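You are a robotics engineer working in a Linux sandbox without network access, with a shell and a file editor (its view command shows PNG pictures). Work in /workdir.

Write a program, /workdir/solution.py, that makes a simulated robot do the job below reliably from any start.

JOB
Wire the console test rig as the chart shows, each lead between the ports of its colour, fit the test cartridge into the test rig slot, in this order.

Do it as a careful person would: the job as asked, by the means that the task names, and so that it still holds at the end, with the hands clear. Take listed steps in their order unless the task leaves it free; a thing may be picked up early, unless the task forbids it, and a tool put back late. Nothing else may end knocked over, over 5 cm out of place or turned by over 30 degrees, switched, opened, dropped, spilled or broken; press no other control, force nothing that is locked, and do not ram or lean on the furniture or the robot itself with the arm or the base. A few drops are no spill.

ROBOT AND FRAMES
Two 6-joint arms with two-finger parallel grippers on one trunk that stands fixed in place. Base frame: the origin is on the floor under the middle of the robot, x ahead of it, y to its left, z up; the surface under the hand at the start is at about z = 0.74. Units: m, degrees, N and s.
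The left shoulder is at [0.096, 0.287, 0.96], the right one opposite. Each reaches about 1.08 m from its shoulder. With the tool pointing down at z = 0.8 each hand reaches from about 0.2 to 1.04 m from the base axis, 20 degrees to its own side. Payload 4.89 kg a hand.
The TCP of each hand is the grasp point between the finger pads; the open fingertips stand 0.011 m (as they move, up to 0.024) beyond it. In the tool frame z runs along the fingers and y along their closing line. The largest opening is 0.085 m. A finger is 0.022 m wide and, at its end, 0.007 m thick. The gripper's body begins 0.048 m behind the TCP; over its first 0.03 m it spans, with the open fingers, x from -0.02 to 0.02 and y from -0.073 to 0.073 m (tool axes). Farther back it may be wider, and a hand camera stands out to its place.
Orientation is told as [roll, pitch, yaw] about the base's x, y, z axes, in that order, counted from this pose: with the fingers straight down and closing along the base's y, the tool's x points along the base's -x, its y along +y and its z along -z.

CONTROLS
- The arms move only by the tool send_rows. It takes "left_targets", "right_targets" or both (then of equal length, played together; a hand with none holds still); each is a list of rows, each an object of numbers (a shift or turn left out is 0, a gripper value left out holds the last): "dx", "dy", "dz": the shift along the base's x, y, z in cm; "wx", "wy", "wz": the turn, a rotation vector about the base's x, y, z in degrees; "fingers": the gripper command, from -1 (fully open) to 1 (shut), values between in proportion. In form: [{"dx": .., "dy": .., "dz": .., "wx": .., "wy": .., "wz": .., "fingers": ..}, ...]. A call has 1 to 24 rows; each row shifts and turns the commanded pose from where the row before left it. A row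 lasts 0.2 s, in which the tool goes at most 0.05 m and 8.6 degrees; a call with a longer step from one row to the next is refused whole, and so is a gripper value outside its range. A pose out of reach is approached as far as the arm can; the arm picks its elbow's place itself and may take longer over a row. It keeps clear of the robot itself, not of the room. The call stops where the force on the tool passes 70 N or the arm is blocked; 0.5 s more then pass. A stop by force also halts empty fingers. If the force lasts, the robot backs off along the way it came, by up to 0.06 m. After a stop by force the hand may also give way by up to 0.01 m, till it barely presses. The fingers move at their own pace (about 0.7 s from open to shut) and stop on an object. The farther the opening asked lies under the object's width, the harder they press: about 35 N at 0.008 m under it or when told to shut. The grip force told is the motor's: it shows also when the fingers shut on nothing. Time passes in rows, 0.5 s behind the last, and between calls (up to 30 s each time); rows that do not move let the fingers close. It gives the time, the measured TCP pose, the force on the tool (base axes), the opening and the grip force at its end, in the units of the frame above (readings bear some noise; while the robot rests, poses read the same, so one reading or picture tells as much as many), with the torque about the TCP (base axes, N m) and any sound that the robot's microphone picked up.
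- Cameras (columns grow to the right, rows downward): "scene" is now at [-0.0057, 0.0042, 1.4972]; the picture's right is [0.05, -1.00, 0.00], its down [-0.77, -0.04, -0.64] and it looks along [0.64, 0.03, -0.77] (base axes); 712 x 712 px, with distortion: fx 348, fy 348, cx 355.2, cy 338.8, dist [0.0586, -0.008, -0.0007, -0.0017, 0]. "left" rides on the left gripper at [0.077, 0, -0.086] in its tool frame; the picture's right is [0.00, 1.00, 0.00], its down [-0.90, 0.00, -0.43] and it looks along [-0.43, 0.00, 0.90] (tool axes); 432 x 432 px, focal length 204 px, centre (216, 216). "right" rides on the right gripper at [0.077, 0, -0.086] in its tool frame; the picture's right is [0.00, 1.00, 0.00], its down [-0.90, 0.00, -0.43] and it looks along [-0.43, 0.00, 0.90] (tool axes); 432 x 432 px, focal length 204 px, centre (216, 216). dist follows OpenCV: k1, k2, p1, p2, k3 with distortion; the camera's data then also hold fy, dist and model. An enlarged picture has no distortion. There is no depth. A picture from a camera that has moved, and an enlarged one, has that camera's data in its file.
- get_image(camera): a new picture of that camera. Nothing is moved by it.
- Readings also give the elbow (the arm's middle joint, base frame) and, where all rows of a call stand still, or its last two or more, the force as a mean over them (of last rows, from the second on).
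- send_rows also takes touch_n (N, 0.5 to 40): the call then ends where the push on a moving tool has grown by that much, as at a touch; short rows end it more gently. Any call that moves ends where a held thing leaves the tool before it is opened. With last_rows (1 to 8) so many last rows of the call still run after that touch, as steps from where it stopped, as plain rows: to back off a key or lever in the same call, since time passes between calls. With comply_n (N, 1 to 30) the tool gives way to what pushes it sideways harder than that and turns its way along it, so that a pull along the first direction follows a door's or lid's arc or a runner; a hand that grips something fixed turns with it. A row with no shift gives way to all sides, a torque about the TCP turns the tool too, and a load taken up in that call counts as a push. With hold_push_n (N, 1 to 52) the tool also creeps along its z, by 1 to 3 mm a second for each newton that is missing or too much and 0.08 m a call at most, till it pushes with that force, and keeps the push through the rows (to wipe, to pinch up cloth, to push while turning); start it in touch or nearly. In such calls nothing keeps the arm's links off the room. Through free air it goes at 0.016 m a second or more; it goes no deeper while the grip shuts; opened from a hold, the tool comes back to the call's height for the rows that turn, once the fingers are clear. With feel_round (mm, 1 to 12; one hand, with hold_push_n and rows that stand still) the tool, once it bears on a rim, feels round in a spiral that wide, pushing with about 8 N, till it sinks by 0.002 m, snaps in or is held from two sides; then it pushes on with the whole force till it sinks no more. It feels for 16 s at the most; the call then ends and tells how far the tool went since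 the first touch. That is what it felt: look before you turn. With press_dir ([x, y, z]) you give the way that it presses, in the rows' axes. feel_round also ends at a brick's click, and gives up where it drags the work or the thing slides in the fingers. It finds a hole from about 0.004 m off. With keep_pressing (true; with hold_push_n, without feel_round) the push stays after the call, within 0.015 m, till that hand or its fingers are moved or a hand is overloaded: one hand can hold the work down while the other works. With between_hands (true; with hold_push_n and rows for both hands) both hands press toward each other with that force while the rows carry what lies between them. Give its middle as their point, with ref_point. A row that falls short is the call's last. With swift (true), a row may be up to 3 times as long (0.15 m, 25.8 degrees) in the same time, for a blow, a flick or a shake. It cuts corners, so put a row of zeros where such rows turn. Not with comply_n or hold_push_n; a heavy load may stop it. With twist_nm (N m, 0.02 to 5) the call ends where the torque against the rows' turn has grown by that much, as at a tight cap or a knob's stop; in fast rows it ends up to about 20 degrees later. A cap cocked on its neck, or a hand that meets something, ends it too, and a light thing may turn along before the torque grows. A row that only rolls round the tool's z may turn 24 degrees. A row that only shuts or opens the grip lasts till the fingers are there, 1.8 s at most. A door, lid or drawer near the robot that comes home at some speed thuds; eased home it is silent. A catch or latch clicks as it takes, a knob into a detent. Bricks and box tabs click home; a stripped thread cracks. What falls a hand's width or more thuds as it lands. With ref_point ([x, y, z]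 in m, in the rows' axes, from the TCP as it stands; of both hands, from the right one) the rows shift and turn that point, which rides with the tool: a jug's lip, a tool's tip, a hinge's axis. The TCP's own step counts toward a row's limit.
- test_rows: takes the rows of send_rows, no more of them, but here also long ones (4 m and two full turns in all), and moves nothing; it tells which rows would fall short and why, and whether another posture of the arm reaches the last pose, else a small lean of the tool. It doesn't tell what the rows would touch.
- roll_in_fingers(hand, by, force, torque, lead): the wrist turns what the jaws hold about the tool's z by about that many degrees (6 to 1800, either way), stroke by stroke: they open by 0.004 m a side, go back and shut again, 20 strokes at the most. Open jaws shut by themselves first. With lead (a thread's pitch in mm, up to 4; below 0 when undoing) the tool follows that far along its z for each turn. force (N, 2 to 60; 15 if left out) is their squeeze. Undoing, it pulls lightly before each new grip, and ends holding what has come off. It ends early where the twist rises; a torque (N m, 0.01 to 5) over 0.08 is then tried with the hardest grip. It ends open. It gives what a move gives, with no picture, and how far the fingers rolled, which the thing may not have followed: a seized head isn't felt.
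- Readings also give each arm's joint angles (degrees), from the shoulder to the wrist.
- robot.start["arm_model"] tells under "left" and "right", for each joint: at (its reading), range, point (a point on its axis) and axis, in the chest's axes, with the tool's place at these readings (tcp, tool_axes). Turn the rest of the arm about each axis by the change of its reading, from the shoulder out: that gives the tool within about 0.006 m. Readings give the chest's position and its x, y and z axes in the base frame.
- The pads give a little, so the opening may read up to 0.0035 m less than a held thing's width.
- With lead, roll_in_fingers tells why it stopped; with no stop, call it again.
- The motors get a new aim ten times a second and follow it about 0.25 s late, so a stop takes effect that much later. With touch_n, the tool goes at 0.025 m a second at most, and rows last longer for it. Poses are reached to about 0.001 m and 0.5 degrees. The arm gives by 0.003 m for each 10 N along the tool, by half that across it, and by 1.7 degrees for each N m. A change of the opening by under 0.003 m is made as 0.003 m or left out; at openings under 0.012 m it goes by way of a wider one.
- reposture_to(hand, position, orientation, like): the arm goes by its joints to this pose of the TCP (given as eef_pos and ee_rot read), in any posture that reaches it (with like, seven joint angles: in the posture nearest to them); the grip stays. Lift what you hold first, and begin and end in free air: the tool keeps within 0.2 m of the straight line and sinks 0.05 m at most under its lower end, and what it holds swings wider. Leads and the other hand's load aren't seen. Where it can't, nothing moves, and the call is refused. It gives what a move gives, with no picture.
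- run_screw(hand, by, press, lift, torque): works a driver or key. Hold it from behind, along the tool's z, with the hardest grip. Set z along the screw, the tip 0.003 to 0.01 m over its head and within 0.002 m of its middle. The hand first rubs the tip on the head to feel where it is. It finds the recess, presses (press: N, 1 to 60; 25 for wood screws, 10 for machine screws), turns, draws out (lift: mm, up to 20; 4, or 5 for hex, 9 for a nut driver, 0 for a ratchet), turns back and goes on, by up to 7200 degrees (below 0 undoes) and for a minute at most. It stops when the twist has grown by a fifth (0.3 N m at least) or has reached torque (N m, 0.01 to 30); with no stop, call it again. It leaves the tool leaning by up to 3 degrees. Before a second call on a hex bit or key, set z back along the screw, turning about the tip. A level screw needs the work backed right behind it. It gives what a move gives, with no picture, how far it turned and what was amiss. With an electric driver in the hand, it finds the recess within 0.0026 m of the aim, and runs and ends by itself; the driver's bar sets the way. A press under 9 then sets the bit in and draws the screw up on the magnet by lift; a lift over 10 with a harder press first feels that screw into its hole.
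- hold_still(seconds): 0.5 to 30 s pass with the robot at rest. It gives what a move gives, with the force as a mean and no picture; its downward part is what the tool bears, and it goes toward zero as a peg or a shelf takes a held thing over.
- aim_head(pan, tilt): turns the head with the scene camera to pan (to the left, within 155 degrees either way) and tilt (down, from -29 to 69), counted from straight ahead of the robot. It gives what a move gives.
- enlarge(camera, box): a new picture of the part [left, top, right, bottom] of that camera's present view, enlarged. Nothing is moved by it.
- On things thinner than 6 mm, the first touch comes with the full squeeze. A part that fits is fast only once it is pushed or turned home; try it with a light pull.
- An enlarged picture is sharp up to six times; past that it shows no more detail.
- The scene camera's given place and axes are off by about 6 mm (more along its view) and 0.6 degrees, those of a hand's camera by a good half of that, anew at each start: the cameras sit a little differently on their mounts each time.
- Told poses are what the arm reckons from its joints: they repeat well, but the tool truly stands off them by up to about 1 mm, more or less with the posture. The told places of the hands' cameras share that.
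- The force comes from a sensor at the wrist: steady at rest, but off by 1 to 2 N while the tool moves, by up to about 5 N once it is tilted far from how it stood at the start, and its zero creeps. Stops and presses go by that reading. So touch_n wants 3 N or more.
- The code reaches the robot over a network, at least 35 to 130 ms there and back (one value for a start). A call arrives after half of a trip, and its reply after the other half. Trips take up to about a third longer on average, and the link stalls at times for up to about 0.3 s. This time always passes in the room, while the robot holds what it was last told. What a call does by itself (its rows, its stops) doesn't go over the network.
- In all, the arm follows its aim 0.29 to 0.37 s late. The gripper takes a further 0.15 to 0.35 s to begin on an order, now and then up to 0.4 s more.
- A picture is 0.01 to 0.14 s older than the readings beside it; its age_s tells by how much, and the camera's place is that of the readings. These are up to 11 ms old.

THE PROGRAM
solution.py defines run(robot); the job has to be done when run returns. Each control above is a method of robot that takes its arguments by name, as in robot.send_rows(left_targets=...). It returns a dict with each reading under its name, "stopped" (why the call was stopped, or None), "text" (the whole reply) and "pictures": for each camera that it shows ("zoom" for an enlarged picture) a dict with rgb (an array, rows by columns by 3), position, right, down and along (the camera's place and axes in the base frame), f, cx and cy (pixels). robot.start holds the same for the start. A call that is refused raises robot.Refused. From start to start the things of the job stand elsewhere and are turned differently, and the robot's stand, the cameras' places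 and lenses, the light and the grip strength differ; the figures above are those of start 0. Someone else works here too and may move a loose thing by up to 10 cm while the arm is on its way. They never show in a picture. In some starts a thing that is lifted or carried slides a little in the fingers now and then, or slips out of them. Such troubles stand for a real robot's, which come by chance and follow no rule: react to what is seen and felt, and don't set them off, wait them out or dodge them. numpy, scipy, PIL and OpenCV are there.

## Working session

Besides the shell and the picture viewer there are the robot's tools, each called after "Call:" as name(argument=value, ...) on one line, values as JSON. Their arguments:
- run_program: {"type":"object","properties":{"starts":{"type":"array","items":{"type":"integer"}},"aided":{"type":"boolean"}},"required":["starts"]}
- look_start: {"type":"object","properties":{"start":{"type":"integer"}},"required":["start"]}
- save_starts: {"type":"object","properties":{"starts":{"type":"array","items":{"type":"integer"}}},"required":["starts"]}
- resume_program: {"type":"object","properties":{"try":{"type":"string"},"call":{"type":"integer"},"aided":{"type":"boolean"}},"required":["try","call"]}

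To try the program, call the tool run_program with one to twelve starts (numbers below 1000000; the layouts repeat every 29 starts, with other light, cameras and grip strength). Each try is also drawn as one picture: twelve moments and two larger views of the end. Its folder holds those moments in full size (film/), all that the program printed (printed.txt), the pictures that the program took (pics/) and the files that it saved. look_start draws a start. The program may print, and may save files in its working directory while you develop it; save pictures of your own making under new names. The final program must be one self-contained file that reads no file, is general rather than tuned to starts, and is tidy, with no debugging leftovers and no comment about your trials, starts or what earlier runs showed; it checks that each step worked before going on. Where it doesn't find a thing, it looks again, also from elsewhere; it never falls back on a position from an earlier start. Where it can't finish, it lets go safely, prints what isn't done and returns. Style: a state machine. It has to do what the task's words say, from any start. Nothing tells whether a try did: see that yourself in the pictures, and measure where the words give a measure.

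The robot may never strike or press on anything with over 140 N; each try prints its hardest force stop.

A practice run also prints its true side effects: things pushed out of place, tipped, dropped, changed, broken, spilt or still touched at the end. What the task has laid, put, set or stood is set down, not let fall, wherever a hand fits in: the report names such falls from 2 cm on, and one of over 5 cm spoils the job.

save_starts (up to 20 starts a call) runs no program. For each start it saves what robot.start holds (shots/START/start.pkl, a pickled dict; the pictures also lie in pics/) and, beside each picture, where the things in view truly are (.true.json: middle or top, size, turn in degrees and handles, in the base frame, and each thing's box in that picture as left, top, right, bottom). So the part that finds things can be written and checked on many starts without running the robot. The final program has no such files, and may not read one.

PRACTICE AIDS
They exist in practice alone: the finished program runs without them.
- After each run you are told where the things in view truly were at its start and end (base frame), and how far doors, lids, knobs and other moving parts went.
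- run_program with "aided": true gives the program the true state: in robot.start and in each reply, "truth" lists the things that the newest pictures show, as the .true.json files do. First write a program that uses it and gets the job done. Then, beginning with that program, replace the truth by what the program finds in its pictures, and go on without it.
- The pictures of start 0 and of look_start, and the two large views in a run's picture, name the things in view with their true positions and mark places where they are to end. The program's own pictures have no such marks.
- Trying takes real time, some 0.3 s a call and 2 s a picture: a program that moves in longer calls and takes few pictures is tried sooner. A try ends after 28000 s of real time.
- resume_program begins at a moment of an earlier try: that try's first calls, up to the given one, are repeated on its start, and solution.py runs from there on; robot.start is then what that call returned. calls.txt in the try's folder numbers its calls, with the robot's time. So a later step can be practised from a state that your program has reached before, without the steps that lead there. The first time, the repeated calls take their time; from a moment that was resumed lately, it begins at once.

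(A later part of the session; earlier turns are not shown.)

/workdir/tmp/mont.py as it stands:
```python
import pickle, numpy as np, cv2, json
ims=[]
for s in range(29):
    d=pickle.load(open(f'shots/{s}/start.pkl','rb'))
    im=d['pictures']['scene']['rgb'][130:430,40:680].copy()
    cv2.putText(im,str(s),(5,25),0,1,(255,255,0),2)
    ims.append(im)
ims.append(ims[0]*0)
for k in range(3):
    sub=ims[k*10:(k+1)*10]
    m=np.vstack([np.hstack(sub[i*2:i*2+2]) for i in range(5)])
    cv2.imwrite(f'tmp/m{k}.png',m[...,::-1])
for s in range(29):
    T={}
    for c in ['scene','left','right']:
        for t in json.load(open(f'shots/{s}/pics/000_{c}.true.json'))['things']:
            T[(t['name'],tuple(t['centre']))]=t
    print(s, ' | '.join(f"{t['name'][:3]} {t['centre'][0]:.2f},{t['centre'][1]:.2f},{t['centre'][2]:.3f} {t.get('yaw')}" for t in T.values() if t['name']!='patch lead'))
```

```bash
cd /workdir && cat dev/p5_hand.py; cat dev/tail.py
```

```text
# ------------------------------------------------------------------ the hands

def fingertip(opening):
    """How far the fingertips stand beyond the TCP at an opening."""
    return FINGERTIP - FINGER_LINK + np.sqrt(FINGER_LINK ** 2 - (opening / 2 - 0.006) ** 2)


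@cache
def tool_places(opening):
    """Places that fill the gripper at an opening, in the tool frame."""
    fingers, knuckles = opening / 2 + 0.016, min(opening / 2 + 0.039, 0.073)
    boxes = (((-0.011, -fingers, -0.016), (0.011, fingers, fingertip(opening))),
             ((-0.020, -knuckles, -0.045), (0.020, knuckles, fingertip(opening) - 0.040)), *TOOL_BODY)
    return np.vstack([box_points(box, 7) for box in boxes])


@dataclass
class Pose:
    """A pose of the TCP."""
    position: np.ndarray
    yaw: float = 0.0
    pitch: float = 0.0

    @property
    def axes(self):
        return tool_axes(self.yaw, self.pitch)

    def shifted(self, shift):
        return Pose(self.position + shift, self.yaw, self.pitch)

    def at_least(self, z):
        return self.shifted(max(z - self.position[2], 0.0) * Z)

    def carries(self, places):
        """Where places given in the tool frame lie."""
        return self.position + places @ self.axes.T

    def backed_off(self, distance):
        return self.shifted(-distance * self.axes[:, 2])

    def clearance(self, boxes=RIG, opening=2 * PLUG_RADIUS):
        """How far the tool stands from the boxes."""
        places = self.carries(tool_places(opening))
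        return min(np.linalg.norm(places - np.clip(places, *box), axis=1).min() for box in boxes)


def pose_with(tool_place, place, yaw, pitch):
    """The pose that brings a place in the tool frame to `place`."""
    return Pose(place - tool_axes(yaw, pitch) @ tool_place, yaw, pitch)


class Hand:
    """One arm with its gripper and camera, and the rig frame as this arm measures it."""

    def __init__(self, robot, name):
        self.robot, self.name = robot, name
        self.side = 1 if name == "left" else -1
        self.reply = robot.start
        self.sounds = ""           # what was heard since this was last cleared
        self.frame, self.mount = Frame(), np.zeros(6)
        self.aim = position, axes = self.measured()
        camera = View(robot.start["pictures"][name], self.frame)
        self.size, self.focal, self.centre = len(camera.rgb), camera.f, camera.centre + 0.5
        self.eye, self.eye_axes = (camera.position - position) @ axes, axes.T @ camera.axes

    # ---- readings

    def read(self, key):
        return np.array(self.reply[f"{self.name}_{key}"])

    def measured(self):
        """The TCP's measured position and axes."""
        axes = Rotation.from_euler("xyz", self.read("ee_rot"), degrees=True).as_matrix()
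        return self.frame.to_rig(self.read("eef_pos")), self.frame.axes.T @ axes @ POINTING_DOWN

    def as_pose(self, position, axes):
        """A pose whose yaw is counted as far round as the wrist is turned."""
        yaw = np.degrees(np.arctan2(-axes[0, 1], axes[1, 1]))
        pitch = np.degrees(np.arctan2((turn(yaw).T @ axes)[0, 2], -axes[2, 2]))
        joints = self.read("joint angles")
        wrist = self.side * (joints[6] - joints[0]) - self.frame.yaw
        return Pose(position, wrist + wrap(yaw - wrist), pitch)

    @property
    def pose(self):
        """The commanded pose, which rows count from."""
        return self.as_pose(*self.aim)

    @property
    def actual(self):
        return self.as_pose(*self.measured())

    @property
    def width(self):
        return float(self.read("gripper_width"))

    def set_frame(self, frame):
        position, axes = self.aim
        self.aim = frame.to_rig(self.frame.to_base(position)), frame.axes.T @ self.frame.axes @ axes
        self.frame = frame

    # ---- reach

    def bearing(self, pose):
        """The heading of the arm's plane (base frame), and how far out and up the wrist is in it."""
        wrist = self.frame.to_base(pose.carries(-0.242 * Z)) - point(0.06, 0.42 * self.side, 0.96)
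        out = np.sqrt(max(wrist[0] ** 2 + wrist[1] ** 2 - 0.133 ** 2, 1e-6))
        heading = np.arctan2(wrist[1], wrist[0]) + self.side * np.arctan2(0.133, out)
        return np.degrees(heading), out, wrist[2]

    def reaches(self, pose):
        heading, out, up = self.bearing(pose)
        plane = turn(heading)
        link = unit(np.cross(self.frame.axes @ pose.axes[:, 2], plane[:, 1])) @ plane
        return np.hypot(out - 0.1 * link[0], up - 0.1 * link[2]) < 0.802

    def within_wrist_range(self, pose):
        """The pose, with its yaw turned by whole turns into the wrist's range."""
        middle = self.bearing(pose)[0] - self.frame.yaw
        return Pose(pose.position, middle + wrap(pose.yaw - middle), pose.pitch)

    def leaning(self, tool_place, place, yaw, least_pitch):
        """The most upright pose in reach that brings a place in the tool frame to `place`."""
        poses = [pose_with(tool_place, place, yaw, pitch) for pitch in np.arange(least_pitch, 56.0, 5.0)]
        return next(filter(self.reaches, poses), poses[-1])

    # ---- moving

    def send(self, rows, **options):
        for first in range(0, len(rows), 24):
            self.reply = self.robot.send_rows(**{f"{self.name}_targets": rows[first:first + 24]}, **options)
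            self.sounds += self.reply["text"].partition("heard:")[2].partition("\n")[0]
            if self.reply["stopped"]:
                return False
        return True

    def path(self, poses, speed, smoothing):
        """Poses, one to a row, along straight lines through the given ones."""
        corners = [np.r_[pose.position, pose.yaw, pose.pitch] for pose in (self.pose, *poses)]
        steps = [corners[0]] * (smoothing - 1)
        for start, end in zip(corners, corners[1:]):
            count = max(np.linalg.norm((end - start)[:3]) / (speed * ROW_TIME),
                        np.linalg.norm((end - start)[3:]) / 8.0, 1.0)
            steps += list(np.linspace(start, end, int(np.ceil(count)) + 1)[1:])
        steps += [corners[-1]] * (smoothing - 1)
        means = np.lib.stride_tricks.sliding_window_view(steps, smoothing, axis=0).mean(axis=-1)
        return [Pose(mean[:3], *mean[3:]) for mean in means]

    def move(self, *poses, speed=0.22, smoothing=1, opening=None, **options):
        """Go through the poses. False if the call was stopped or fell short.

        A smoothing of several rows starts and ends gently and rounds the corners.
        """
        position, axes = start = self.aim
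        rows = []
        for pose in self.path(poses, speed, smoothing):
            shift = self.frame.axes @ (pose.position - position) * 100
            spin = self.frame.axes @ Rotation.from_matrix(pose.axes @ axes.T).as_rotvec(degrees=True)
            rows.append(dict(zip(("dx", "dy", "dz", "wx", "wy", "wz"), map(float, np.r_[shift, spin]))))
            position, axes = pose.position, pose.axes
        if opening is not None:
            rows[0]["fingers"] = self.fingers(opening)
        finished = self.send(rows, **options)
        reached, reached_axes = self.measured()
        on_course = Rotation.from_matrix(reached_axes @ axes.T).magnitude() < np.radians(3)
        feels = "touch_n" in options
        LOG('move', self.name, finished, self.reply['stopped'], reached - position, np.degrees(Rotation.from_matrix(reached_axes @ axes.T).magnitude()), poses[-1], options)
        if finished and on_course and (feels or np.linalg.norm(reached - position) < 0.008):
            self.aim = position, axes
            return True
        if feels and on_course:
            line = unit(position - start[0])
            self.aim = start[0] + line * ((reached - start[0]) @ line), axes
        else:
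            self.aim = reached, reached_axes
        return False

    def shift(self, shift, **options):
        return self.move(self.pose.shifted(shift), **options)

    def settle(self):
        """Let the arm come to rest, and count further rows from where it then is."""
        self.send([{"dx": 0.0}])
        LOG('settle', self.measured()[0] - self.aim[0], Rotation.from_matrix(self.measured()[1] @ self.aim[1].T).as_rotvec(degrees=True))
        self.aim = self.measured()

    def touch_down(self, pose, opening):
        """Lower the open fingers gently till they stand on the bench, which they should at the pose."""
        self.move(pose.shifted(0.014 * Z), speed=0.12, opening=opening)
        self.settle()
        self.move(pose.shifted(0.008 * Z), pose.shifted(-0.004 * Z), speed=0.015, touch_n=4)

    def feel_in(self, way, force):
        """Press the held thing along a way, and feel round with it till it sinks in."""
        self.send([{"dx": 0.0}] * 5, hold_push_n=force, feel_round=5, press_dir=(self.frame.axes @ way).tolist())
        self.aim = self.measured()

    def is_fast(self, way_out):
        """Whether the held thing has snapped in, and holds against a light pull."""
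        if "snap" not in self.sounds:
            return False
        self.sounds = ""
        if not self.reply["stopped"]:
            self.move(self.actual, speed=0.02)
        gave_way = self.shift(0.008 * way_out, speed=0.003, touch_n=4)
        return not gave_way and "pop" not in self.sounds

    def travel(self, pose, **options):
        """Go to a pose by way of the free air over the rig and in front of the chart."""
        def way_out(end):
            way = [end.at_least(TRAVEL_Z)] if end.position[2] < TRAVEL_Z - 0.01 else []
            if end.position[0] > TRAVEL_X + 0.01 and abs(self.pose.position[1] - pose.position[1]) > 0.1:
                way.append(end.at_least(TRAVEL_Z).shifted((TRAVEL_X - end.position[0]) * X))
            return way

        return self.move(*filter(self.reaches, way_out(self.pose) + way_out(pose)[::-1]), pose, **options)

    def park(self):
        aside = Pose(self.frame.to_rig(point(0.42, 0.55 * self.side, 1.12)), -self.frame.yaw)
        self.move(self.pose.at_least(TRAVEL_Z), aside)

    @staticmethod
    def fingers(opening):
        return float(np.clip(1 - 2 * opening / MAX_OPENING, -1, 1))

    def grip(self, opening):
        self.send([{"fingers": self.fingers(opening)}])

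    # ---- seeing

    def look(self, place, size):
        """An enlarged view, `size` pixels of the camera's picture wide, round a place."""
        position, axes = self.aim
        local = ((place - position) @ axes - self.eye) @ self.eye_axes - self.mount[:3]
        middle = np.clip(self.centre + self.focal * local[:2] / local[2], size / 2, self.size - size / 2)
        box = [float(v) for v in np.r_[middle - size / 2, middle + size / 2]]
        picture = self.robot.enlarge(camera=self.name, box=box)["pictures"]["zoom"]
        return View(picture, self.frame, self.mount)

    def viewpoint(self, place, distance, yaw=0.0, least_pitch=0.0):
        """A pose from which the camera sees a place clear of the fingers."""
        return self.leaning(self.eye + distance * Z, place, yaw, least_pitch)

    def overview(self, place, distance):
        """A viewpoint over a place, as upright and as near to the distance as the rig allows."""
        poses = [self.viewpoint(place, distance + more, 0.0, pitch)
                 for pitch, more in product((0.0, 15.0, 30.0, 45.0), (0.0, 0.04))]
        return next((pose for pose in poses if pose.clearance(RIG, MAX_OPENING) > 0.015), poses[-1])



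# ======== dev logging
import pickle, traceback
RECORD = []
TRUTH = [None]
np.set_printoptions(precision=4, suppress=True, linewidth=200)
class Spy:
    def __init__(s, robot): s._r = robot; s.start = robot.start; s.Refused = robot.Refused; s.n = 0; s.t = 0; s.texts = []
    def __getattr__(s, name):
        f = getattr(s._r, name)
        def call(**kw):
            r = f(**kw); s.n += 1; s.t = r.get('time_s', s.t)
            if r.get('truth') and r.get('pictures'): TRUTH[0] = r['truth']
            if 'heard' in r['text']: note('heard', r['text'].partition('heard:')[2].strip().split('\n')[0][:40])
            if r.get('stopped') and 'as was asked' not in r['stopped']: note('STOP', r['stopped'][:200])
            s.texts.append((s.n, name, r['text']))
            return r
        return call
SPY = [None]; JOB = [None]; LINES = []
def note(*a):
    LINES.append(f'{SPY[0].n:3d} {SPY[0].t:5.1f} ' + ' '.join(str(x) for x in a))
def mm(v): return str((np.asarray(v) * 1000).round(1))
def true_plugs(hand, colour):
    out = []
    for t in TRUTH[0] or []:
        if 'plug' in t['name']:
            p = Plug(hand.frame.to_rig(np.array(t['centre'])), wrap(t['yaw'] + 90 - hand.frame.yaw), t['tilt'] - 90)
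            for q in (p, Plug(p.front, wrap(p.yaw + 180), p.pitch)):
                out.append(Plug(q.at((0.036 - PIN_LENGTH[colour]) / 2), q.yaw, q.pitch))
    return out
def versus(plug):
    j = JOB[0]; T = true_plugs(j.hand, j.lead.colour)
    if not T: return ''
    t = min(T, key=lambda t: np.linalg.norm(t.front - plug.front))
    return f'err{mm((plug.front - t.front) @ turn(plug.yaw))} dyaw {wrap(plug.yaw - t.yaw):.1f} dpitch {plug.pitch - t.pitch:.1f} (true {t.pitch})'
def P(p): return f'({p.front[0]:.3f},{p.front[1]:.3f},{p.front[2]:.4f} y{p.yaw:.0f} p{p.pitch:.1f} s{p.score:.2f})'
def slim(v): return dict(position=v.picture['position'], frame=(JOB[0].hand.frame.origin, JOB[0].hand.frame.yaw), mount=JOB[0].hand.mount)
def PP(p): return (p.front.copy(), p.yaw, p.pitch)
def LOG(kind, *a):
    j = JOB[0]
    if kind == 'state':
        JOB[0] = j = a[1]; note('==', a[0], j.lead.colour if j.lead else '', j.hand.name if j.hand else '')
    elif kind == 'move':
        if (not a[1] and 'touch_n' not in a[6]) or (a[1] and np.linalg.norm(a[3]) > 0.003): note('MOVE', a[0], a[1], mm(a[3]), round(a[4], 1), a[5])
    elif kind == 'settle': note('settle', mm(a[0]), a[1].round(1))
    elif kind == 'calib': note('calib', a[0], a[1].origin, round(a[1].yaw, 2), mm(a[2]), len(a[3]), mm([np.median(a[3]), a[3].max()]))
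    elif kind == 'spot': note('spot', a[0], a[1])
    elif kind == 'found':
        note('found', [P(p) + ' room ' + ('%.0f/%.0f' % tuple(np.array(a[1].footing(p, j.lead.colour)) * 1000) if a[1].footing(p, j.lead.colour) else '0/0') for p in a[0]], a[1].lead_across(j.lead.colour))
        RECORD.append(dict(kind=kind, colour=j.lead.colour, view=slim(a[1].view), plugs=[PP(p) for p in a[0]], truth=[PP(p) for p in true_plugs(j.hand, j.lead.colour)], middle=a[1].places[200, 200]))
    elif kind == 'close':
        note('close', P(a[1]), round(a[2], 2), round(a[3], 2), versus(a[1]))
        RECORD.append(dict(kind=kind, colour=j.lead.colour, view=slim(a[4]), guess=PP(a[0]), truth=[PP(p) for p in true_plugs(j.hand, j.lead.colour)]))
    elif kind == 'gripped': note('gripped', versus(a[0]), 'footing', mm(a[1]), 'off', mm(a[2]), 'w', a[3], 'hold', mm(a[4].front), round(a[4].level, 1))
    elif kind == 'inhand':
        note('inhand moved', mm((a[1].front - a[0].front) @ turn(a[0].yaw)), f'p {a[1].pitch - a[0].pitch:.1f} ({a[1].pitch:.1f})', round(a[2], 2), round(a[3], 2), versus(a[1]), 'w', j.hand.width, 'port', j.port, j.trail)
        RECORD.append(dict(kind=kind, colour=j.lead.colour, view=slim(a[4]), guess=PP(a[0]), truth=[PP(p) for p in true_plugs(j.hand, j.lead.colour)]))
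    elif kind == 'port': note('port', None if a[0] is None else mm(a[0]))
    elif kind == 'pushed': note('pushed', a[0], mm(a[1]), a[2])
    elif kind == 'wiring': note('gaps', mm(a[2])); RECORD.append(dict(kind=kind, view=slim(a[0]), middle=a[1], truth=[(t['name'], j.hand.frame.to_rig(np.array(t['centre']))) for t in TRUTH[0] or [] if 'plug' in t['name']]))
    elif kind == 'cartridge':
        t = [(j.hand.frame.to_rig(np.array(t['centre'])), t['tilt']) for t in TRUTH[0] or [] if 'cartridge' in t['name']]
        note(kind, a[0] and (a[0].middle, a[0].axes.T.round(2).tolist(), a[0].label_seen), t)
    elif kind in ('cand', 'hang', 'collar', 'choice'): pass
    else: note(kind, *a)
def run(robot):
    SPY[0] = Spy(robot)
    try:
        globals().get('Trial', Job)(SPY[0]).run()
    except Exception:
        traceback.print_exc(); LINES.append(traceback.format_exc())
    finally:
        open('log.txt', 'w').write('\n'.join(LINES) + '\n'); pickle.dump((RECORD, SPY[0].texts), open('out.pkl', 'wb'))
        states = [l.split()[3] for l in LINES if ' == ' in l]
        print({s: states.count(s) for s in ('survey', 'find_plug', 'sight_plug', 'take_plug', 'push_plug', 'put_down', 'recover', 'unplug', 'find_cartridge', 'stand_cartridge') if s in states})
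```

```bash
cd /workdir && cat dev/p1_head.py dev/p2_colour.py dev/p3_rig.py
```

```text
"""Wire the console test rig, then fit the test cartridge.

The program is a state machine (class Job). It finds the rig by its coloured ports,
calibrates each hand's camera on them, plugs in the five leads one plug at a time,
inspects the wiring and fits the cartridge with its label to the front.

Unless a name says otherwise, places are in the rig frame: x runs into the rig from
the plane of its ports, y along the row of ports to the left, z up from the floor.
Lengths are in metres, angles in degrees, forces in newtons.
"""
from dataclasses import dataclass, field
from functools import cache, cached_property
from itertools import combinations, product

import cv2
import numpy as np
from scipy.optimize import least_squares, minimize
from scipy.spatial.transform import Rotation

# ------------------------------------------------------------------ the rig and its parts

BENCH_Z = 0.740
BOARD_Z = 0.754
PORT_Z = 0.784
PORT_RADIUS = 0.0105
# The two ports (left, right) that the chart joins with the lead of each colour.
PORTS = {
    "yellow": (0.1466, -0.0267),
    "white": (0.1016, -0.0717),
    "red": (0.0564, -0.1168),
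    "black": (0.2985, 0.2066),
    "blue": (-0.1707, -0.2839),
}
PIN_LENGTH = {"yellow": 0.009, "white": 0.009, "red": 0.009, "black": 0.010, "blue": 0.014}
BODY_LENGTH = {"yellow": 0.0365, "white": 0.0372, "red": 0.0361, "black": 0.0346, "blue": 0.0366}
PLUG_LENGTH = 0.036
PLUG_RADIUS = 0.006
CORD_RADIUS = 0.0021
# A plug's radius (second row) at distances behind its front face (first row).
PLUG_PROFILE = ((0.0, 0.020, 0.027, 0.0271, 0.036), (0.006, 0.006, 0.0045, 0.004, 0.0032))
LYING_Z = BENCH_Z + PLUG_RADIUS
GRIP_BEHIND = 0.016        # the fingers' middle stands this far behind a plug's front face
RIM_POINTS = 10
SLOT = np.array([0.0555, 0.131, 0.830])            # the middle of the slot's mouth
SLOT_DEPTH = 0.014
CARTRIDGE_SIZE = np.array([0.012, 0.070, 0.062])   # its thickness, width and height
# Boxes as (lowest corner, highest corner).
BENCH = ((-1.0, -1.0, 0.0), (1.0, 1.0, BENCH_Z))
BOARD = ((-0.015, -0.431, BENCH_Z), (0.113, 0.435, BOARD_Z))
SUPPLY = ((0.0, 0.260, BOARD_Z), (0.100, 0.336, 0.820))
CONSOLE = ((0.0, 0.030, BOARD_Z), (0.115, 0.233, 0.816))
SCALER = ((0.0, -0.200, BOARD_Z), (0.115, 0.000, 0.816))
MONITOR = ((0.0, -0.390, BOARD_Z), (0.100, -0.225, 0.888))
COLLAR = ((0.042, 0.089, 0.816), (0.069, 0.173, 0.830))
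CHART = ((0.190, -0.210, BENCH_Z), (0.300, 0.210, 1.010))
HOLDER = ((0.009, 0.382, BOARD_Z), (0.051, 0.405, 0.765))
STORED_CARTRIDGE = ((-0.006, 0.386, BOARD_Z), (0.066, 0.401, 0.817))
SEATED_PLUGS = tuple(((-0.055, y - 0.007, 0.765), (0.0, y + 0.007, 0.791)) for ys in PORTS.values() for y in ys)
BARE_RIG = (BOARD, SUPPLY, CONSOLE, SCALER, MONITOR, COLLAR, HOLDER, CHART)
RIG = (*BARE_RIG, STORED_CARTRIDGE)
WIRED_RIG = (*BARE_RIG, *SEATED_PLUGS, BENCH)

# ------------------------------------------------------------------ the robot

MAX_OPENING = 0.085
WIDE_OPENING = 0.024       # at which the fingers pass a plug with room to spare
NARROW_OPENING = 0.017     # at which they just pass it
FINGERTIP = 0.024          # how far the nearly shut fingertips stand beyond the TCP
FINGER_WIDTH = 0.022
FINGER_THICKNESS = 0.007
FINGER_LINK = 0.057        # the fingers swing on links this long, so their tips draw back as they open
# The gripper's body, its camera and the wrist, as boxes in the tool frame.
TOOL_BODY = (((-0.020, -0.070, -0.095), (0.020, 0.070, -0.045)),
             ((-0.055, -0.045, -0.160), (0.040, 0.045, -0.080)),
             ((0.060, -0.022, -0.120), (0.101, 0.022, -0.082)),
             ((-0.060, -0.060, -0.300), (0.060, 0.060, -0.160)))
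ROW_TIME = 0.2
TRAVEL_X = 0.125           # this far in, the gripper passes in front of the chart
TRAVEL_Z = 0.94            # at this height the gripper passes over the rig
POINTING_DOWN = np.diag([-1.0, 1.0, -1.0])
X, Y, Z = np.eye(3)


# ------------------------------------------------------------------ geometry

def turn(yaw=0.0, pitch=0.0):
    """The rotation that raises the x axis by pitch, then swings it left by yaw."""
    return Rotation.from_euler("yz", [-pitch, yaw], degrees=True).as_matrix()


def tool_axes(yaw, pitch):
    """The axes of a tool whose fingers lean forward from straight down by pitch."""
    return turn(yaw, pitch) @ POINTING_DOWN


def wrap(angle):
    return (angle + 180.0) % 360.0 - 180.0


def unit(vector):
    return vector / np.linalg.norm(vector)


def point(x, y, z):
    return np.array([x, y, z], float)


def port_at(y):
    return point(0.0, y, PORT_Z)


def open_place(place):
    """The nearest place on the bench over which a hand can stand clear of the chart and the wall."""
    x, y = np.clip(place[:2], (-0.25, -0.62), (0.22, 0.62))
    if x > CHART[0][0] - 0.14:
        y = np.copysign(max(abs(y), CHART[1][1] + 0.11), y)
    return point(x, y, BENCH_Z)


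def box_points(box, count=2):
    """A lattice of places that fills a box; its corners if the count is two."""
    return np.stack(np.meshgrid(*np.linspace(*box, count).T), axis=-1).reshape(-1, 3)


class Frame:
    """Where the rig frame lies in the base frame."""

    def __init__(self, origin=(0.0, 0.0, 0.0), yaw=0.0):
        self.origin, self.yaw, self.axes = np.array(origin, float), yaw, turn(yaw)

    def to_base(self, places):
        return self.origin + places @ self.axes.T

    def to_rig(self, places):
        return (places - self.origin) @ self.axes

    def then(self, other):
        """The frame that lies at `other` within this one."""
        return Frame(self.to_base(other.origin), self.yaw + other.yaw)


class View:
    """An undistorted picture with its camera's place.

    `mount` (shift and rotation vector, in the camera's axes) corrects the told place.
    """

    def __init__(self, picture, frame, mount=np.zeros(6)):
        told = np.column_stack([picture[k] for k in ("right", "down", "along")])
        self.picture = picture
        self.rgb = picture["rgb"]
        self.f = picture["f"]
        self.centre = np.array([picture["cx"], picture["cy"]]) - 0.5
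        self.position = frame.to_rig(picture["position"] + told @ mount[:3])
        self.axes = frame.axes.T @ told @ Rotation.from_rotvec(mount[3:]).as_matrix()

    @cached_property
    def colours(self):
        return colour_maps(self.rgb)

    def project(self, places):
        local = (np.asarray(places) - self.position) @ self.axes
        return self.centre + self.f * local[..., :2] / np.maximum(local[..., 2:], 1e-3)

    def ray(self, pixel):
        return unit(self.axes @ np.append((pixel - self.centre) / self.f, 1.0))

    def at_height(self, pixel, z):
        ray = self.ray(pixel)
        return self.position + ray * (z - self.position[2]) / ray[2]

    def shows(self, places, border=0):
        pixels = self.project(places)
        return np.all((pixels >= border) & (pixels <= len(self.rgb) - 1 - border), axis=-1)

    def sample(self, image, places):
        """The values of `image` (laid out like the picture) at a 2-D grid of places."""
        pixels = self.project(places).astype(np.float32)
        return cv2.remap(image, pixels[..., 0], pixels[..., 1], cv2.INTER_LINEAR)

    def covered_by(self, boxes):
        """A mask of the pixels that the boxes cover."""
        mask = np.zeros(self.rgb.shape[:2], np.uint8)
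        for box in boxes:
            pixels = np.clip(self.project(box_points(box)), -1e5, 1e5).round().astype(np.int32)
            cv2.fillConvexPoly(mask, cv2.convexHull(pixels), 1)
        return mask.astype(bool)



# ------------------------------------------------------------------ colours

def ramp(values, zero, one):
    return np.clip((values - zero) / (one - zero), 0.0, 1.0)


def colour_maps(rgb):
    """How much each pixel is of each colour, from 0 to 1. Gold counts as yellow."""
    red, green, blue = cv2.GaussianBlur(rgb.astype(np.float32), (0, 0), 0.7).transpose(2, 0, 1)
    total = red + green + blue + 10
    greenish, bluish = (green - red) / total, (blue - green) / total
    is_red = ramp(greenish - 0.5 * np.minimum(bluish, 0), -0.10, -0.22)
    is_yellow = ramp(bluish + 0.6 * np.maximum(greenish, 0), -0.09, -0.17)
    is_blue = ramp(bluish, 0.09, 0.17)
    plain = (1 - is_blue) * (1 - is_yellow)

    # The green bench, white and black are told apart by comparison with the bench nearby.
    weight = plain * ramp(greenish, 0.10, 0.16)

    def against_bench(values, usual):
        return values * cv2.blur(weight + 1e-3, (81, 81)) / cv2.blur(weight * values + 1e-3 * usual, (81, 81))

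    is_green = ramp(against_bench(greenish, 0.24) + against_bench(green - red, 50.0), 0.75, 1.25)
    is_light = ramp(against_bench(green, 90.0), 0.95, 1.25)
    grey = plain * (1 - is_green) * (1 - is_red)
    purple = (ramp(bluish - 1.8 * greenish, 0.06, 0.12) * ramp(bluish + greenish, -0.04, 0.02)
              * ramp(greenish, 0.09, 0.05))
    return {"bench": plain * is_green, "grey": grey, "white": grey * is_light, "black": grey * (1 - is_light),
            "red": plain * is_red, "yellow": is_yellow * (1 - is_red),
            "blue": is_blue * ramp(greenish, -0.03, 0.04), "purple": purple}


def disc(diameter):
    return cv2.getStructuringElement(cv2.MORPH_ELLIPSE, (diameter, diameter))


def largest_patch(mask):
    """The (column, row) of each cell in the largest patch of a mask; none if it has only specks."""
    mask = cv2.morphologyEx(mask.astype(np.uint8), cv2.MORPH_OPEN, np.ones((3, 3), np.uint8))
    _, labels, stats, _ = cv2.connectedComponentsWithStats(mask)
    return np.argwhere(labels.T == 1 + np.argmax(np.r_[stats[1:, cv2.CC_STAT_AREA], 0]))


# ------------------------------------------------------------------ finding the rig

def find_rig(view):
    """The rig's frame within the view's frame, from its coloured ports, or None."""
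    matches = []
    for colour in ("yellow", "red", "blue"):
        _, _, stats, centres = cv2.connectedComponentsWithStats((view.colours[colour] > 0.5).astype(np.uint8))
        for (_, _, _, _, area), centre in zip(stats[1:], centres[1:]):
            if view.ray(centre)[2] > -0.1:
                continue
            place = view.at_height(centre, PORT_Z)
            full = np.pi * (view.f * PORT_RADIUS / np.linalg.norm(place - view.position)) ** 2
            if 0.2 * full < area < 2.0 * full:
                matches += [(y, place[:2]) for y in PORTS[colour]]
    ys = np.array([y for y, _ in matches])
    places = np.array([place for _, place in matches])
    best, most = None, 3
    for i, j in combinations(range(len(ys)), 2):
        if abs(ys[i] - ys[j]) < 0.08:
            continue
        row = (places[i] - places[j]) / (ys[i] - ys[j])
        if abs(np.linalg.norm(row) - 1) > 0.08 or row[1] < 0.7:
            continue
        agree = np.linalg.norm(places[i] + np.outer(ys - ys[i], row) - places, axis=1) < 0.008
        if len(set(ys[agree])) > most:
            best, most = agree, len(set(ys[agree]))
    if best is None:
        return None
    row, origin = np.polyfit(ys[best], places[best], 1)
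    return Frame((*origin, 0.0), np.degrees(np.arctan2(-row[0], row[1])))


def find_port(view, y):
    """The pixel at the middle of a port, found by its point symmetry, or None."""
    step, half = 0.00025, 90
    across, up = np.meshgrid(*[np.arange(-half, half + 1) * step] * 2)
    grid = port_at(y) + across[..., None] * Y + up[..., None] * Z
    if not view.shows(port_at(y) + 0.014 * np.array([Y, -Y, Z, -Z])).all():
        return None
    patch = cv2.GaussianBlur(view.sample(view.rgb, grid).astype(np.float32), (0, 0), 1.5)
    disc = np.hypot(*np.mgrid[-48:49, -48:49]) <= 48

    def asymmetry(shift):
        part = cv2.getRectSubPix(patch, disc.shape, (half + shift[0], half + shift[1]))
        spread = part[disc].var(axis=0).sum() + 1.0
        return ((part - part[::-1, ::-1])[disc] ** 2).sum(axis=1).mean() / (2 * spread)

    start = np.array(min(((i, j) for i in range(-32, 33, 4) for j in range(-32, 33, 4)), key=asymmetry), float)
    found = minimize(asymmetry, start, method="Nelder-Mead",
                     options={"xatol": 0.05, "initial_simplex": start + [[0, 0], [2, 0], [0, 2]]})
    if found.fun > 0.12:
        return None
    return view.project(port_at(y) + step * (found.x[0] * Y + found.x[1] * Z))


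def adjust(frame, sightings):
    """The rig frame and camera mount that best explain (picture, port y, pixel) sightings.

    Also gives each sighting's miss at the port.
    """
    def solved(values):
        return frame.then(Frame(values[:3], np.degrees(values[3]))), values[4:]

    def misses(values):
        result = []
        for picture, y, pixel in sightings:
            view = View(picture, *solved(values))
            distance = np.linalg.norm(port_at(y) - view.position)
            result.append((view.project(port_at(y)) - pixel) * distance / view.f)
        return np.array(result)

    spread = np.array([0.05, 0.05, 0.001, 0.05] + [0.003] * 3 + [0.006] * 3)
    fit = least_squares(lambda v: np.r_[misses(v).ravel() / 0.0003, v / spread],
                        np.zeros(10), loss="soft_l1", x_scale=0.001)
    return *solved(fit.x), np.linalg.norm(misses(fit.x), axis=1)



def find_slot(view):
    """The rig's frame within the view's frame, from the slot's dark collar seen from above, or None."""
    step = 0.00025
    back, left = np.arange(-100, 101) * step, np.arange(-240, 241) * step
    plan = view.sample(np.ascontiguousarray(view.rgb[..., 0]), SLOT + left[:, None, None] * Y + back[:, None] * X)
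    cells = largest_patch(cv2.threshold(plan, 0, 1, cv2.THRESH_BINARY_INV + cv2.THRESH_OTSU)[1])
    if not len(cells):
        return None
    corners = cv2.boxPoints(cv2.minAreaRect(cells.astype(np.int32))) * step + (back[0], left[0])
    short, long = sorted(np.diff(corners[:3], axis=0), key=np.linalg.norm)
    LOG('collar', np.linalg.norm([short, long], axis=1))
    if abs(np.linalg.norm([short, long], axis=1) - np.ptp(COLLAR, axis=0)[:2]).max() > 0.0025:
        return None
    yaw = -np.degrees(np.arctan(long[0] / long[1]))
    return Frame(SLOT + np.append(corners.mean(axis=0), 0.0) - turn(yaw) @ SLOT, yaw)
```

```bash
cd /workdir && ls runs | grep 033; cat runs/033_start583/log.txt | tail -40; ls runs/033_start583 runs/033_start583/pics | tail -20; cat dev/mont.py
```

```text
033_start580
033_start581
033_start583
033_start585
033_start588
033_start591
033_start593
033_start596
033_start599
033_start602
033_start605
033_start607
269 464.3 grip 0.0124
270 468.2 heard pop
274 472.7 gaps [inf  7.]
274 472.7 == unplug black left
277 477.8 unplug [-0.0001  0.0003 -0.0001] 0.0
277 477.8 == recover black left
278 479.3 == choose_lead black left
278 479.3 == find_plug black left
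280 480.6 found ['(-0.022,0.203,0.7460 y7 p0.0 s1.01) room 0/24', '(-0.020,0.307,0.7460 y22 p0.0 s1.00) room 0/24'] None
280 480.6 == sight_plug black left
282 482.9 close (-0.018,0.204,0.7460 y6 p0.0 s1.01) 1 0 err[  6.  -1. -10.] dyaw -1.3 dpitch -4.0 (true 4)
282 482.9 == take_plug black left
284 485.2 settle [-0.   0.8 -0.2] [-0.1  0.1 -0.1]
286 488.7 gripped err[  6.  -1. -10.] dyaw -1.3 dpitch -4.0 (true 4) footing [ 0. 24.] off [-0.2  0.1  1.1] w 0.012 hold [-15.9   0.   22.8] 7.9
286 488.7 == raise_plug black left
287 490.2 == check_hold black left
289 493.2 inhand moved [ 4.1 -0.6  0.1] p 0.0 (1.8) 1 0 err[ 11.4  -1.4 -10.1] dyaw -0.3 dpitch -3.2 (true 5) w 0.012 port 0.2066 1.0
289 493.2 == sight_port black left
291 496.2 port [ 0.2 -0.4  0. ]
291 496.2 == push_plug black left
293 499.5 settle [-0.6  0.9  0.5] [-0.2  0.1  0.1]
295 504.3 pushed  [ 1.3 -1.2 -0.8] [-2.3  0.3 -1.1]
297 506.9 == check_hold black left
299 509.9 inhand moved [-0.1  0.2 -0. ] p 0.0 (2.1) 1 0 err[10.8 -0.7 -9.7] dyaw -1.3 dpitch -2.9 (true 5) w 0.012 port 0.2066 1.0
299 509.9 == sight_port black left
301 512.9 port [-0.2 -0.1  0. ]
301 512.9 == push_plug black left
303 516.2 settle [ 1.  -0.5  0.5] [ 0.3 -0.1 -0.3]
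305 532.4 heard snap
305 532.4 STOP stopped in row 5 (left hand): it sank and bears again, or is held from two sides; the commanded pose is now the measured one
305 532.4 pushed  snap [ 9.   1.2 -9.2] [-2.3 -0.5  0.2]
306 534.0 == leave_plug black left
308 536.8 == choose_lead black left
308 536.8 == check_wiring  left
310 538.6 gaps [4.5 2. ]
312 540.2 gaps [1.5 1.5 1.5]
314 541.8 gaps [1.5 1.5 1.5]
317 549.1 gaps [2.5 2.5]
317 549.1 == find_cartridge  right
317 549.1 == finish  right
321_zoom.json
321_zoom.png
323_zoom.json
323_zoom.png
331_zoom.json
331_zoom.png
333_zoom.json
333_zoom.png
341_zoom.json
341_zoom.png
343_zoom.json
343_zoom.png
353_zoom.json
353_zoom.png
355_zoom.json
355_zoom.png
357_zoom.json
357_zoom.png
360_zoom.json
360_zoom.png
import sys,glob,cv2,numpy as np,os
def mont(files,out,cols=3,size=432):
    ims=[]
    for f in files:
        im=cv2.imread(f); im=cv2.resize(im,(size,size),interpolation=cv2.INTER_AREA)
        cv2.putText(im,os.path.basename(f)[:-4],(3,15),0,0.5,(0,255,255),1); ims.append(im)
    while len(ims)%cols: ims.append(ims[0]*0)
    cv2.imwrite(out,np.vstack([np.hstack(ims[i:i+cols]) for i in range(0,len(ims),cols)]))
if __name__=='__main__':
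    run=sorted(glob.glob(f'runs/{sys.argv[1]}*'))[-1]
    cols=int(sys.argv[2]); size=int(sys.argv[3])
    fs=sorted(glob.glob(run+'/pics/*.png'),key=lambda f:int(os.path.basename(f).split('_')[0]))
    sel=[]
    for a in sys.argv[4:]:
        lo,hi=(map(int,a.split('-')) if '-' in a else (int(a),int(a)))
        sel+=[f for f in fs if lo<=int(os.path.basename(f).split('_')[0])<=hi]
    mont(sel,'tmp/a.png',cols,size); print(run,len(sel))
```

```bash
cd /workdir && awk '/SABOTAGE/{f=1} f' runs/033_start581/log.txt | cut -c1-220 | head -150
```

```text
263 446.5 SABOTAGE both blue [np.float64(-0.2839), np.float64(-0.1707)]
266 454.1 grip 0.0125
267 457.8 heard pop
272 466.0 grip 0.0125
273 469.6 heard pop
277 475.5 gaps [1. 1.]
279 477.0 gaps [2.  2.  1.5]
280 479.4 MOVE left True [0.5 3.2 0.6] 0.2 Pose(position=array([ 0.0461, -0.0699,  0.958 ]), yaw=0.0, pitch=np.float64(0.0))
281 479.4 gaps [1.5 1.5 1.5]
283 481.1 gaps [ inf 14.5]
283 481.1 == unplug blue left
286 487.3 unplug [0.0001 0.0019 0.0006] 0.0
286 487.3 == recover blue left
287 488.8 == choose_lead blue left
287 488.8 == find_plug blue left
289 490.0 found ['(-0.024,-0.281,0.7460 y-33 p0.0 s1.01) room 0/24', '(-0.016,-0.164,0.7460 y4 p0.0 s1.00) room 0/24'] None
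289 490.0 == sight_plug blue left
291 492.3 close (-0.015,-0.168,0.7547 y-2 p18.9 s1.00) 1 1 err[ 1.3 -0.2 -1.5] dyaw -0.1 dpitch 2.9 (true 16)
291 492.3 == take_plug blue left
293 494.6 settle [-0.1  1.9  0.5] [ 0.3  0.2 -0.1]
295 498.2 gripped err[ 1.3 -0.2 -1.5] dyaw -0.1 dpitch 2.9 (true 16) footing [ 0. 24.] off [-0.2  0.9  0.5] w 0.0125 hold [-18.2   0.   26.4] 14.8
295 498.2 == raise_plug blue left
296 499.7 == check_hold blue left
298 502.6 inhand moved [ 2.5  0.  -0.4] p -0.5 (-5.2) 1 1 err[ 3.8  0.3 -2.8] dyaw 0.4 dpitch 2.8 (true -8) w 0.0125 port -0.2839 1.0
298 502.6 == sight_port blue left
300 505.6 port [-0.3  0.3  0. ]
300 505.6 == push_plug blue left
302 508.6 settle [ 0.5 -0.7 -0.5] [-0.1  0.   0.2]
304 514.1 heard snap
304 514.1 MOVE left True [-7.7  0.5 -0.9] 0.9 Pose(position=array([-0.0154, -0.2839,  0.804 ]), yaw=0.0, pitch=np.float64(16.329684100741108))
304 514.1 pushed  snap [ 4.   0.5 -1.5] [-17.6   2.3  -0.4]
306 516.5 == leave_plug blue left
308 519.2 == choose_lead blue left
308 519.2 == check_wiring  left
310 522.9 gaps [0.5 0.5]
312 524.5 gaps [1.5 1.5 1. ]
314 526.9 gaps [1. 1. 1.]
316 528.4 gaps [inf  1.]
316 528.4 == unplug blue left
319 534.4 unplug [-0.0005  0.0016  0.0004] 0.0
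319 534.4 == recover blue left
320 535.8 == choose_lead blue left
320 535.8 == find_plug blue left
322 537.1 found ['(-0.027,-0.271,0.7460 y32 p0.0 s1.03) room 0/24'] None
322 537.1 == sight_plug blue left
324 540.0 close (-0.027,-0.270,0.7460 y32 p-0.2 s1.03) 1 1 err[ 0.7 -0.2 -1.1] dyaw 0.2 dpitch -0.2 (true 0)
324 540.0 == take_plug blue left
325 541.2 MOVE left True [ 0.9 -3.4 16.5] 2.0 Pose(position=array([-0.0485, -0.2831,  0.7804]), yaw=np.float64(31.81616079690282), pitch=np.float64(25.0))
326 542.0 settle [-1.3 -0.9 -1.7] [-0.   0.2 -0.2]
328 544.7 gripped err[ 0.7 -0.2 -1.1] dyaw 0.2 dpitch -0.2 (true 0) footing [ 0. 24.] off [-2.7 -7.4 31.2] w 0.0027 hold [-6.3  0.  60.3] 25.8
328 544.7 == put_down blue left
329 547.9 MOVE left True [  6.3   7.5 -14.2] 1.1 Pose(position=array([-0.0959, -0.4563,  0.8175]), yaw=np.float64(-60.0), pitch=np.float64(25.783009179783832))
332 552.6 == choose_lead blue left
332 552.6 == find_plug blue left
334 560.0 MOVE left True [-2.6 -3.2 -0.8] 0.6 Pose(position=array([-0.1812,  0.5507,  1.1211]), yaw=np.float64(1.6126478215263964), pitch=0.0)
335 562.3 STOP stopped in row 8 (right hand): the force on the tool passed its limit at 70 N (the readings are from after the stop); the commanded pose is now the measured one
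335 562.3 MOVE right False [-1.   0.  29.6] 0.6 Pose(position=array([-0.04  , -0.4567,  0.8837]), yaw=0.0, pitch=np.float64(0.0))
336 562.3 found [] None
338 564.5 found ['(-0.067,-0.307,0.7460 y46 p0.0 s1.03) room 0/24'] None
338 564.5 == sight_plug blue right
340 567.5 close (-0.065,-0.306,0.7461 y46 p0.2 s1.03) 1 1 err[ 1.2 -1.3 -0.4] dyaw -0.1 dpitch 0.2 (true 0)
340 567.5 == take_plug blue right
342 569.6 settle [ 0.5  0.8 -0.3] [-0.3  0.3 -0.2]
344 572.3 gripped err[ 1.2 -1.3 -0.4] dyaw -0.1 dpitch 0.2 (true 0) footing [ 0. 24.] off [-0.8 -1.2 11. ] w 0.0 hold [-13.8   0.   35.9] 15.2
344 572.3 == put_down blue right
346 575.5 == choose_lead blue right
346 575.5 == find_plug blue right
348 578.4 found ['(-0.067,-0.307,0.7460 y47 p0.0 s1.00) room 0/24'] None
348 578.4 == sight_plug blue right
350 581.5 close (-0.066,-0.306,0.7460 y47 p-0.3 s1.00) 1 1 err[ 1.1 -0.7 -0.5] dyaw 0.4 dpitch -0.3 (true 0)
350 581.5 == take_plug blue right
352 583.5 settle [-0.9 -1.3  0.2] [ 0.1 -0.3  0.2]
354 586.8 gripped err[ 1.1 -0.7 -0.5] dyaw 0.4 dpitch -0.3 (true 0) footing [ 0. 24.] off [ 0.6 -0.6 11.2] w 0.0 hold [-12.7   0.   35.7] 15.2
354 586.8 == put_down blue right
356 590.0 == choose_lead blue right
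356 590.0 == find_plug blue right
358 592.9 found ['(-0.067,-0.306,0.7460 y47 p0.0 s1.06) room 0/24'] None
358 592.9 == unplug blue right
359 595.2 STOP stopped in row 6 (right hand): the force on the tool passed its limit at 70 N (the readings are from after the stop); the commanded pose is now the measured one
359 595.2 MOVE right False [0.1 0.8 8.4] 0.5 Pose(position=array([-0.0214, -0.2839,  0.834 ]), yaw=0.0, pitch=15.0)
361 597.5 unplug [0.0002 0.0008 0.0384] 0.0
361 597.5 == leave_plug blue right
363 600.3 == choose_lead blue right
363 600.3 == find_plug blue right
365 602.1 found ['(-0.067,-0.306,0.7460 y47 p0.0 s1.02) room 0/24'] None
365 602.1 == unplug blue right
366 604.4 STOP stopped in row 6 (right hand): the force on the tool passed its limit at 70 N (the readings are from after the stop); the commanded pose is now the measured one
366 604.4 MOVE right False [-0.3  0.5  8.8] 0.8 Pose(position=array([-0.0214, -0.2839,  0.834 ]), yaw=0.0, pitch=15.0)
368 606.5 unplug [-0.0002  0.0002  0.0384] 0.0
368 606.5 == leave_plug blue right
370 609.3 == choose_lead blue right
370 609.3 == find_plug blue right
372 610.9 found ['(-0.067,-0.306,0.7460 y47 p0.0 s1.02) room 0/20'] None
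372 610.9 == unplug blue right
373 613.3 STOP stopped in row 6 (right hand): the force on the tool passed its limit at 70 N (the readings are from after the stop); the commanded pose is now the measured one
373 613.3 MOVE right False [ 1.  -0.3  8.2] 1.4 Pose(position=array([-0.0214, -0.2839,  0.834 ]), yaw=0.0, pitch=15.0)
375 616.0 unplug [ 0.0011 -0.0004  0.0384] 0.0
375 616.0 == leave_plug blue right
377 618.7 == choose_lead blue right
377 618.7 == find_plug blue right
379 620.4 found ['(-0.067,-0.306,0.7460 y47 p0.0 s1.01) room 0/24'] None
379 620.4 == unplug blue right
380 622.5 MOVE right True [0.3 0.5 7.9] 0.9 Pose(position=array([-0.0214, -0.2839,  0.834 ]), yaw=0.0, pitch=15.0)
382 625.8 unplug [-0.0012  0.001   0.0384] 0.0
382 625.8 == leave_plug blue right
384 628.7 == choose_lead blue right
384 628.7 == find_plug blue right
386 630.4 found ['(-0.067,-0.306,0.7460 y47 p0.0 s1.00) room 0/20'] None
386 630.4 == unplug blue right
387 632.5 MOVE right True [0.3 0.6 8. ] 1.0 Pose(position=array([-0.0214, -0.2839,  0.834 ]), yaw=0.0, pitch=15.0)
389 635.6 unplug [-0.001   0.0003  0.038 ] 0.0
389 635.6 == leave_plug blue right
391 638.8 == choose_lead blue right
391 638.8 == find_plug blue right
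393 640.4 found ['(-0.067,-0.306,0.7460 y47 p0.0 s1.00) room 0/24'] None
393 640.4 == unplug blue right
394 643.4 MOVE right True [-0.2  1.7  8. ] 0.8 Pose(position=array([-0.0214, -0.2839,  0.834 ]), yaw=0.0, pitch=15.0)
396 646.4 unplug [-0.0004  0.0008  0.0381] 0.0
396 646.4 == leave_plug blue right
398 649.5 == choose_lead blue right
398 649.5 == find_plug blue right
400 651.2 found ['(-0.067,-0.306,0.7460 y47 p0.0 s1.01) room 0/20'] None
400 651.2 == unplug blue right
401 654.6 MOVE right True [0.3 0.3 8.6] 0.8 Pose(position=array([-0.0214, -0.2839,  0.834 ]), yaw=0.0, pitch=15.0)
403 657.3 unplug [-0.0006  0.      0.0382] 0.0
403 657.3 == leave_plug blue right
405 660.0 == choose_lead blue right
405 660.0 == find_plug blue right
407 661.7 found ['(-0.067,-0.306,0.7460 y47 p0.0 s1.00) room 0/20'] None
407 661.7 == unplug blue right
408 664.0 STOP stopped in row 6 (right hand): the force on the tool passed its limit at 70 N (the readings are from after the stop); the commanded pose is now the measured one
408 664.0 MOVE right False [ 0.3 -0.8  8.3] 1.7 Pose(position=array([-0.0214, -0.2839,  0.834 ]), yaw=0.0, pitch=15.0)
410 666.3 unplug [ 0.0002 -0.0008  0.0381] 0.0
410 666.3 == leave_plug blue right
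412 669.2 == choose_lead blue right
412 669.2 == give_up blue right
```

```bash
cd /workdir && ls runs/033_start581/pics | grep png | sort -n | tail -32 | tr '\n' ' '; python3 dev/mont.py 033_start581 3 430 360-392
```

```text
274_zoom.png 284_zoom.png 286_zoom.png 294_zoom.png 296_zoom.png 318_zoom.png 321_zoom.png 323_zoom.png 325_zoom.png 331_zoom.png 333_zoom.png 341_zoom.png 343_zoom.png 353_zoom.png 355_zoom.png 357_zoom.png 359_zoom.png 366_zoom.png 368_zoom.png 381_zoom.png 383_zoom.png 385_zoom.png 393_zoom.png 395_zoom.png 404_zoom.png 411_zoom.png 418_zoom.png 425_zoom.png 433_zoom.png 440_zoom.png 447_zoom.png 455_zoom.png runs/033_start581 5
```

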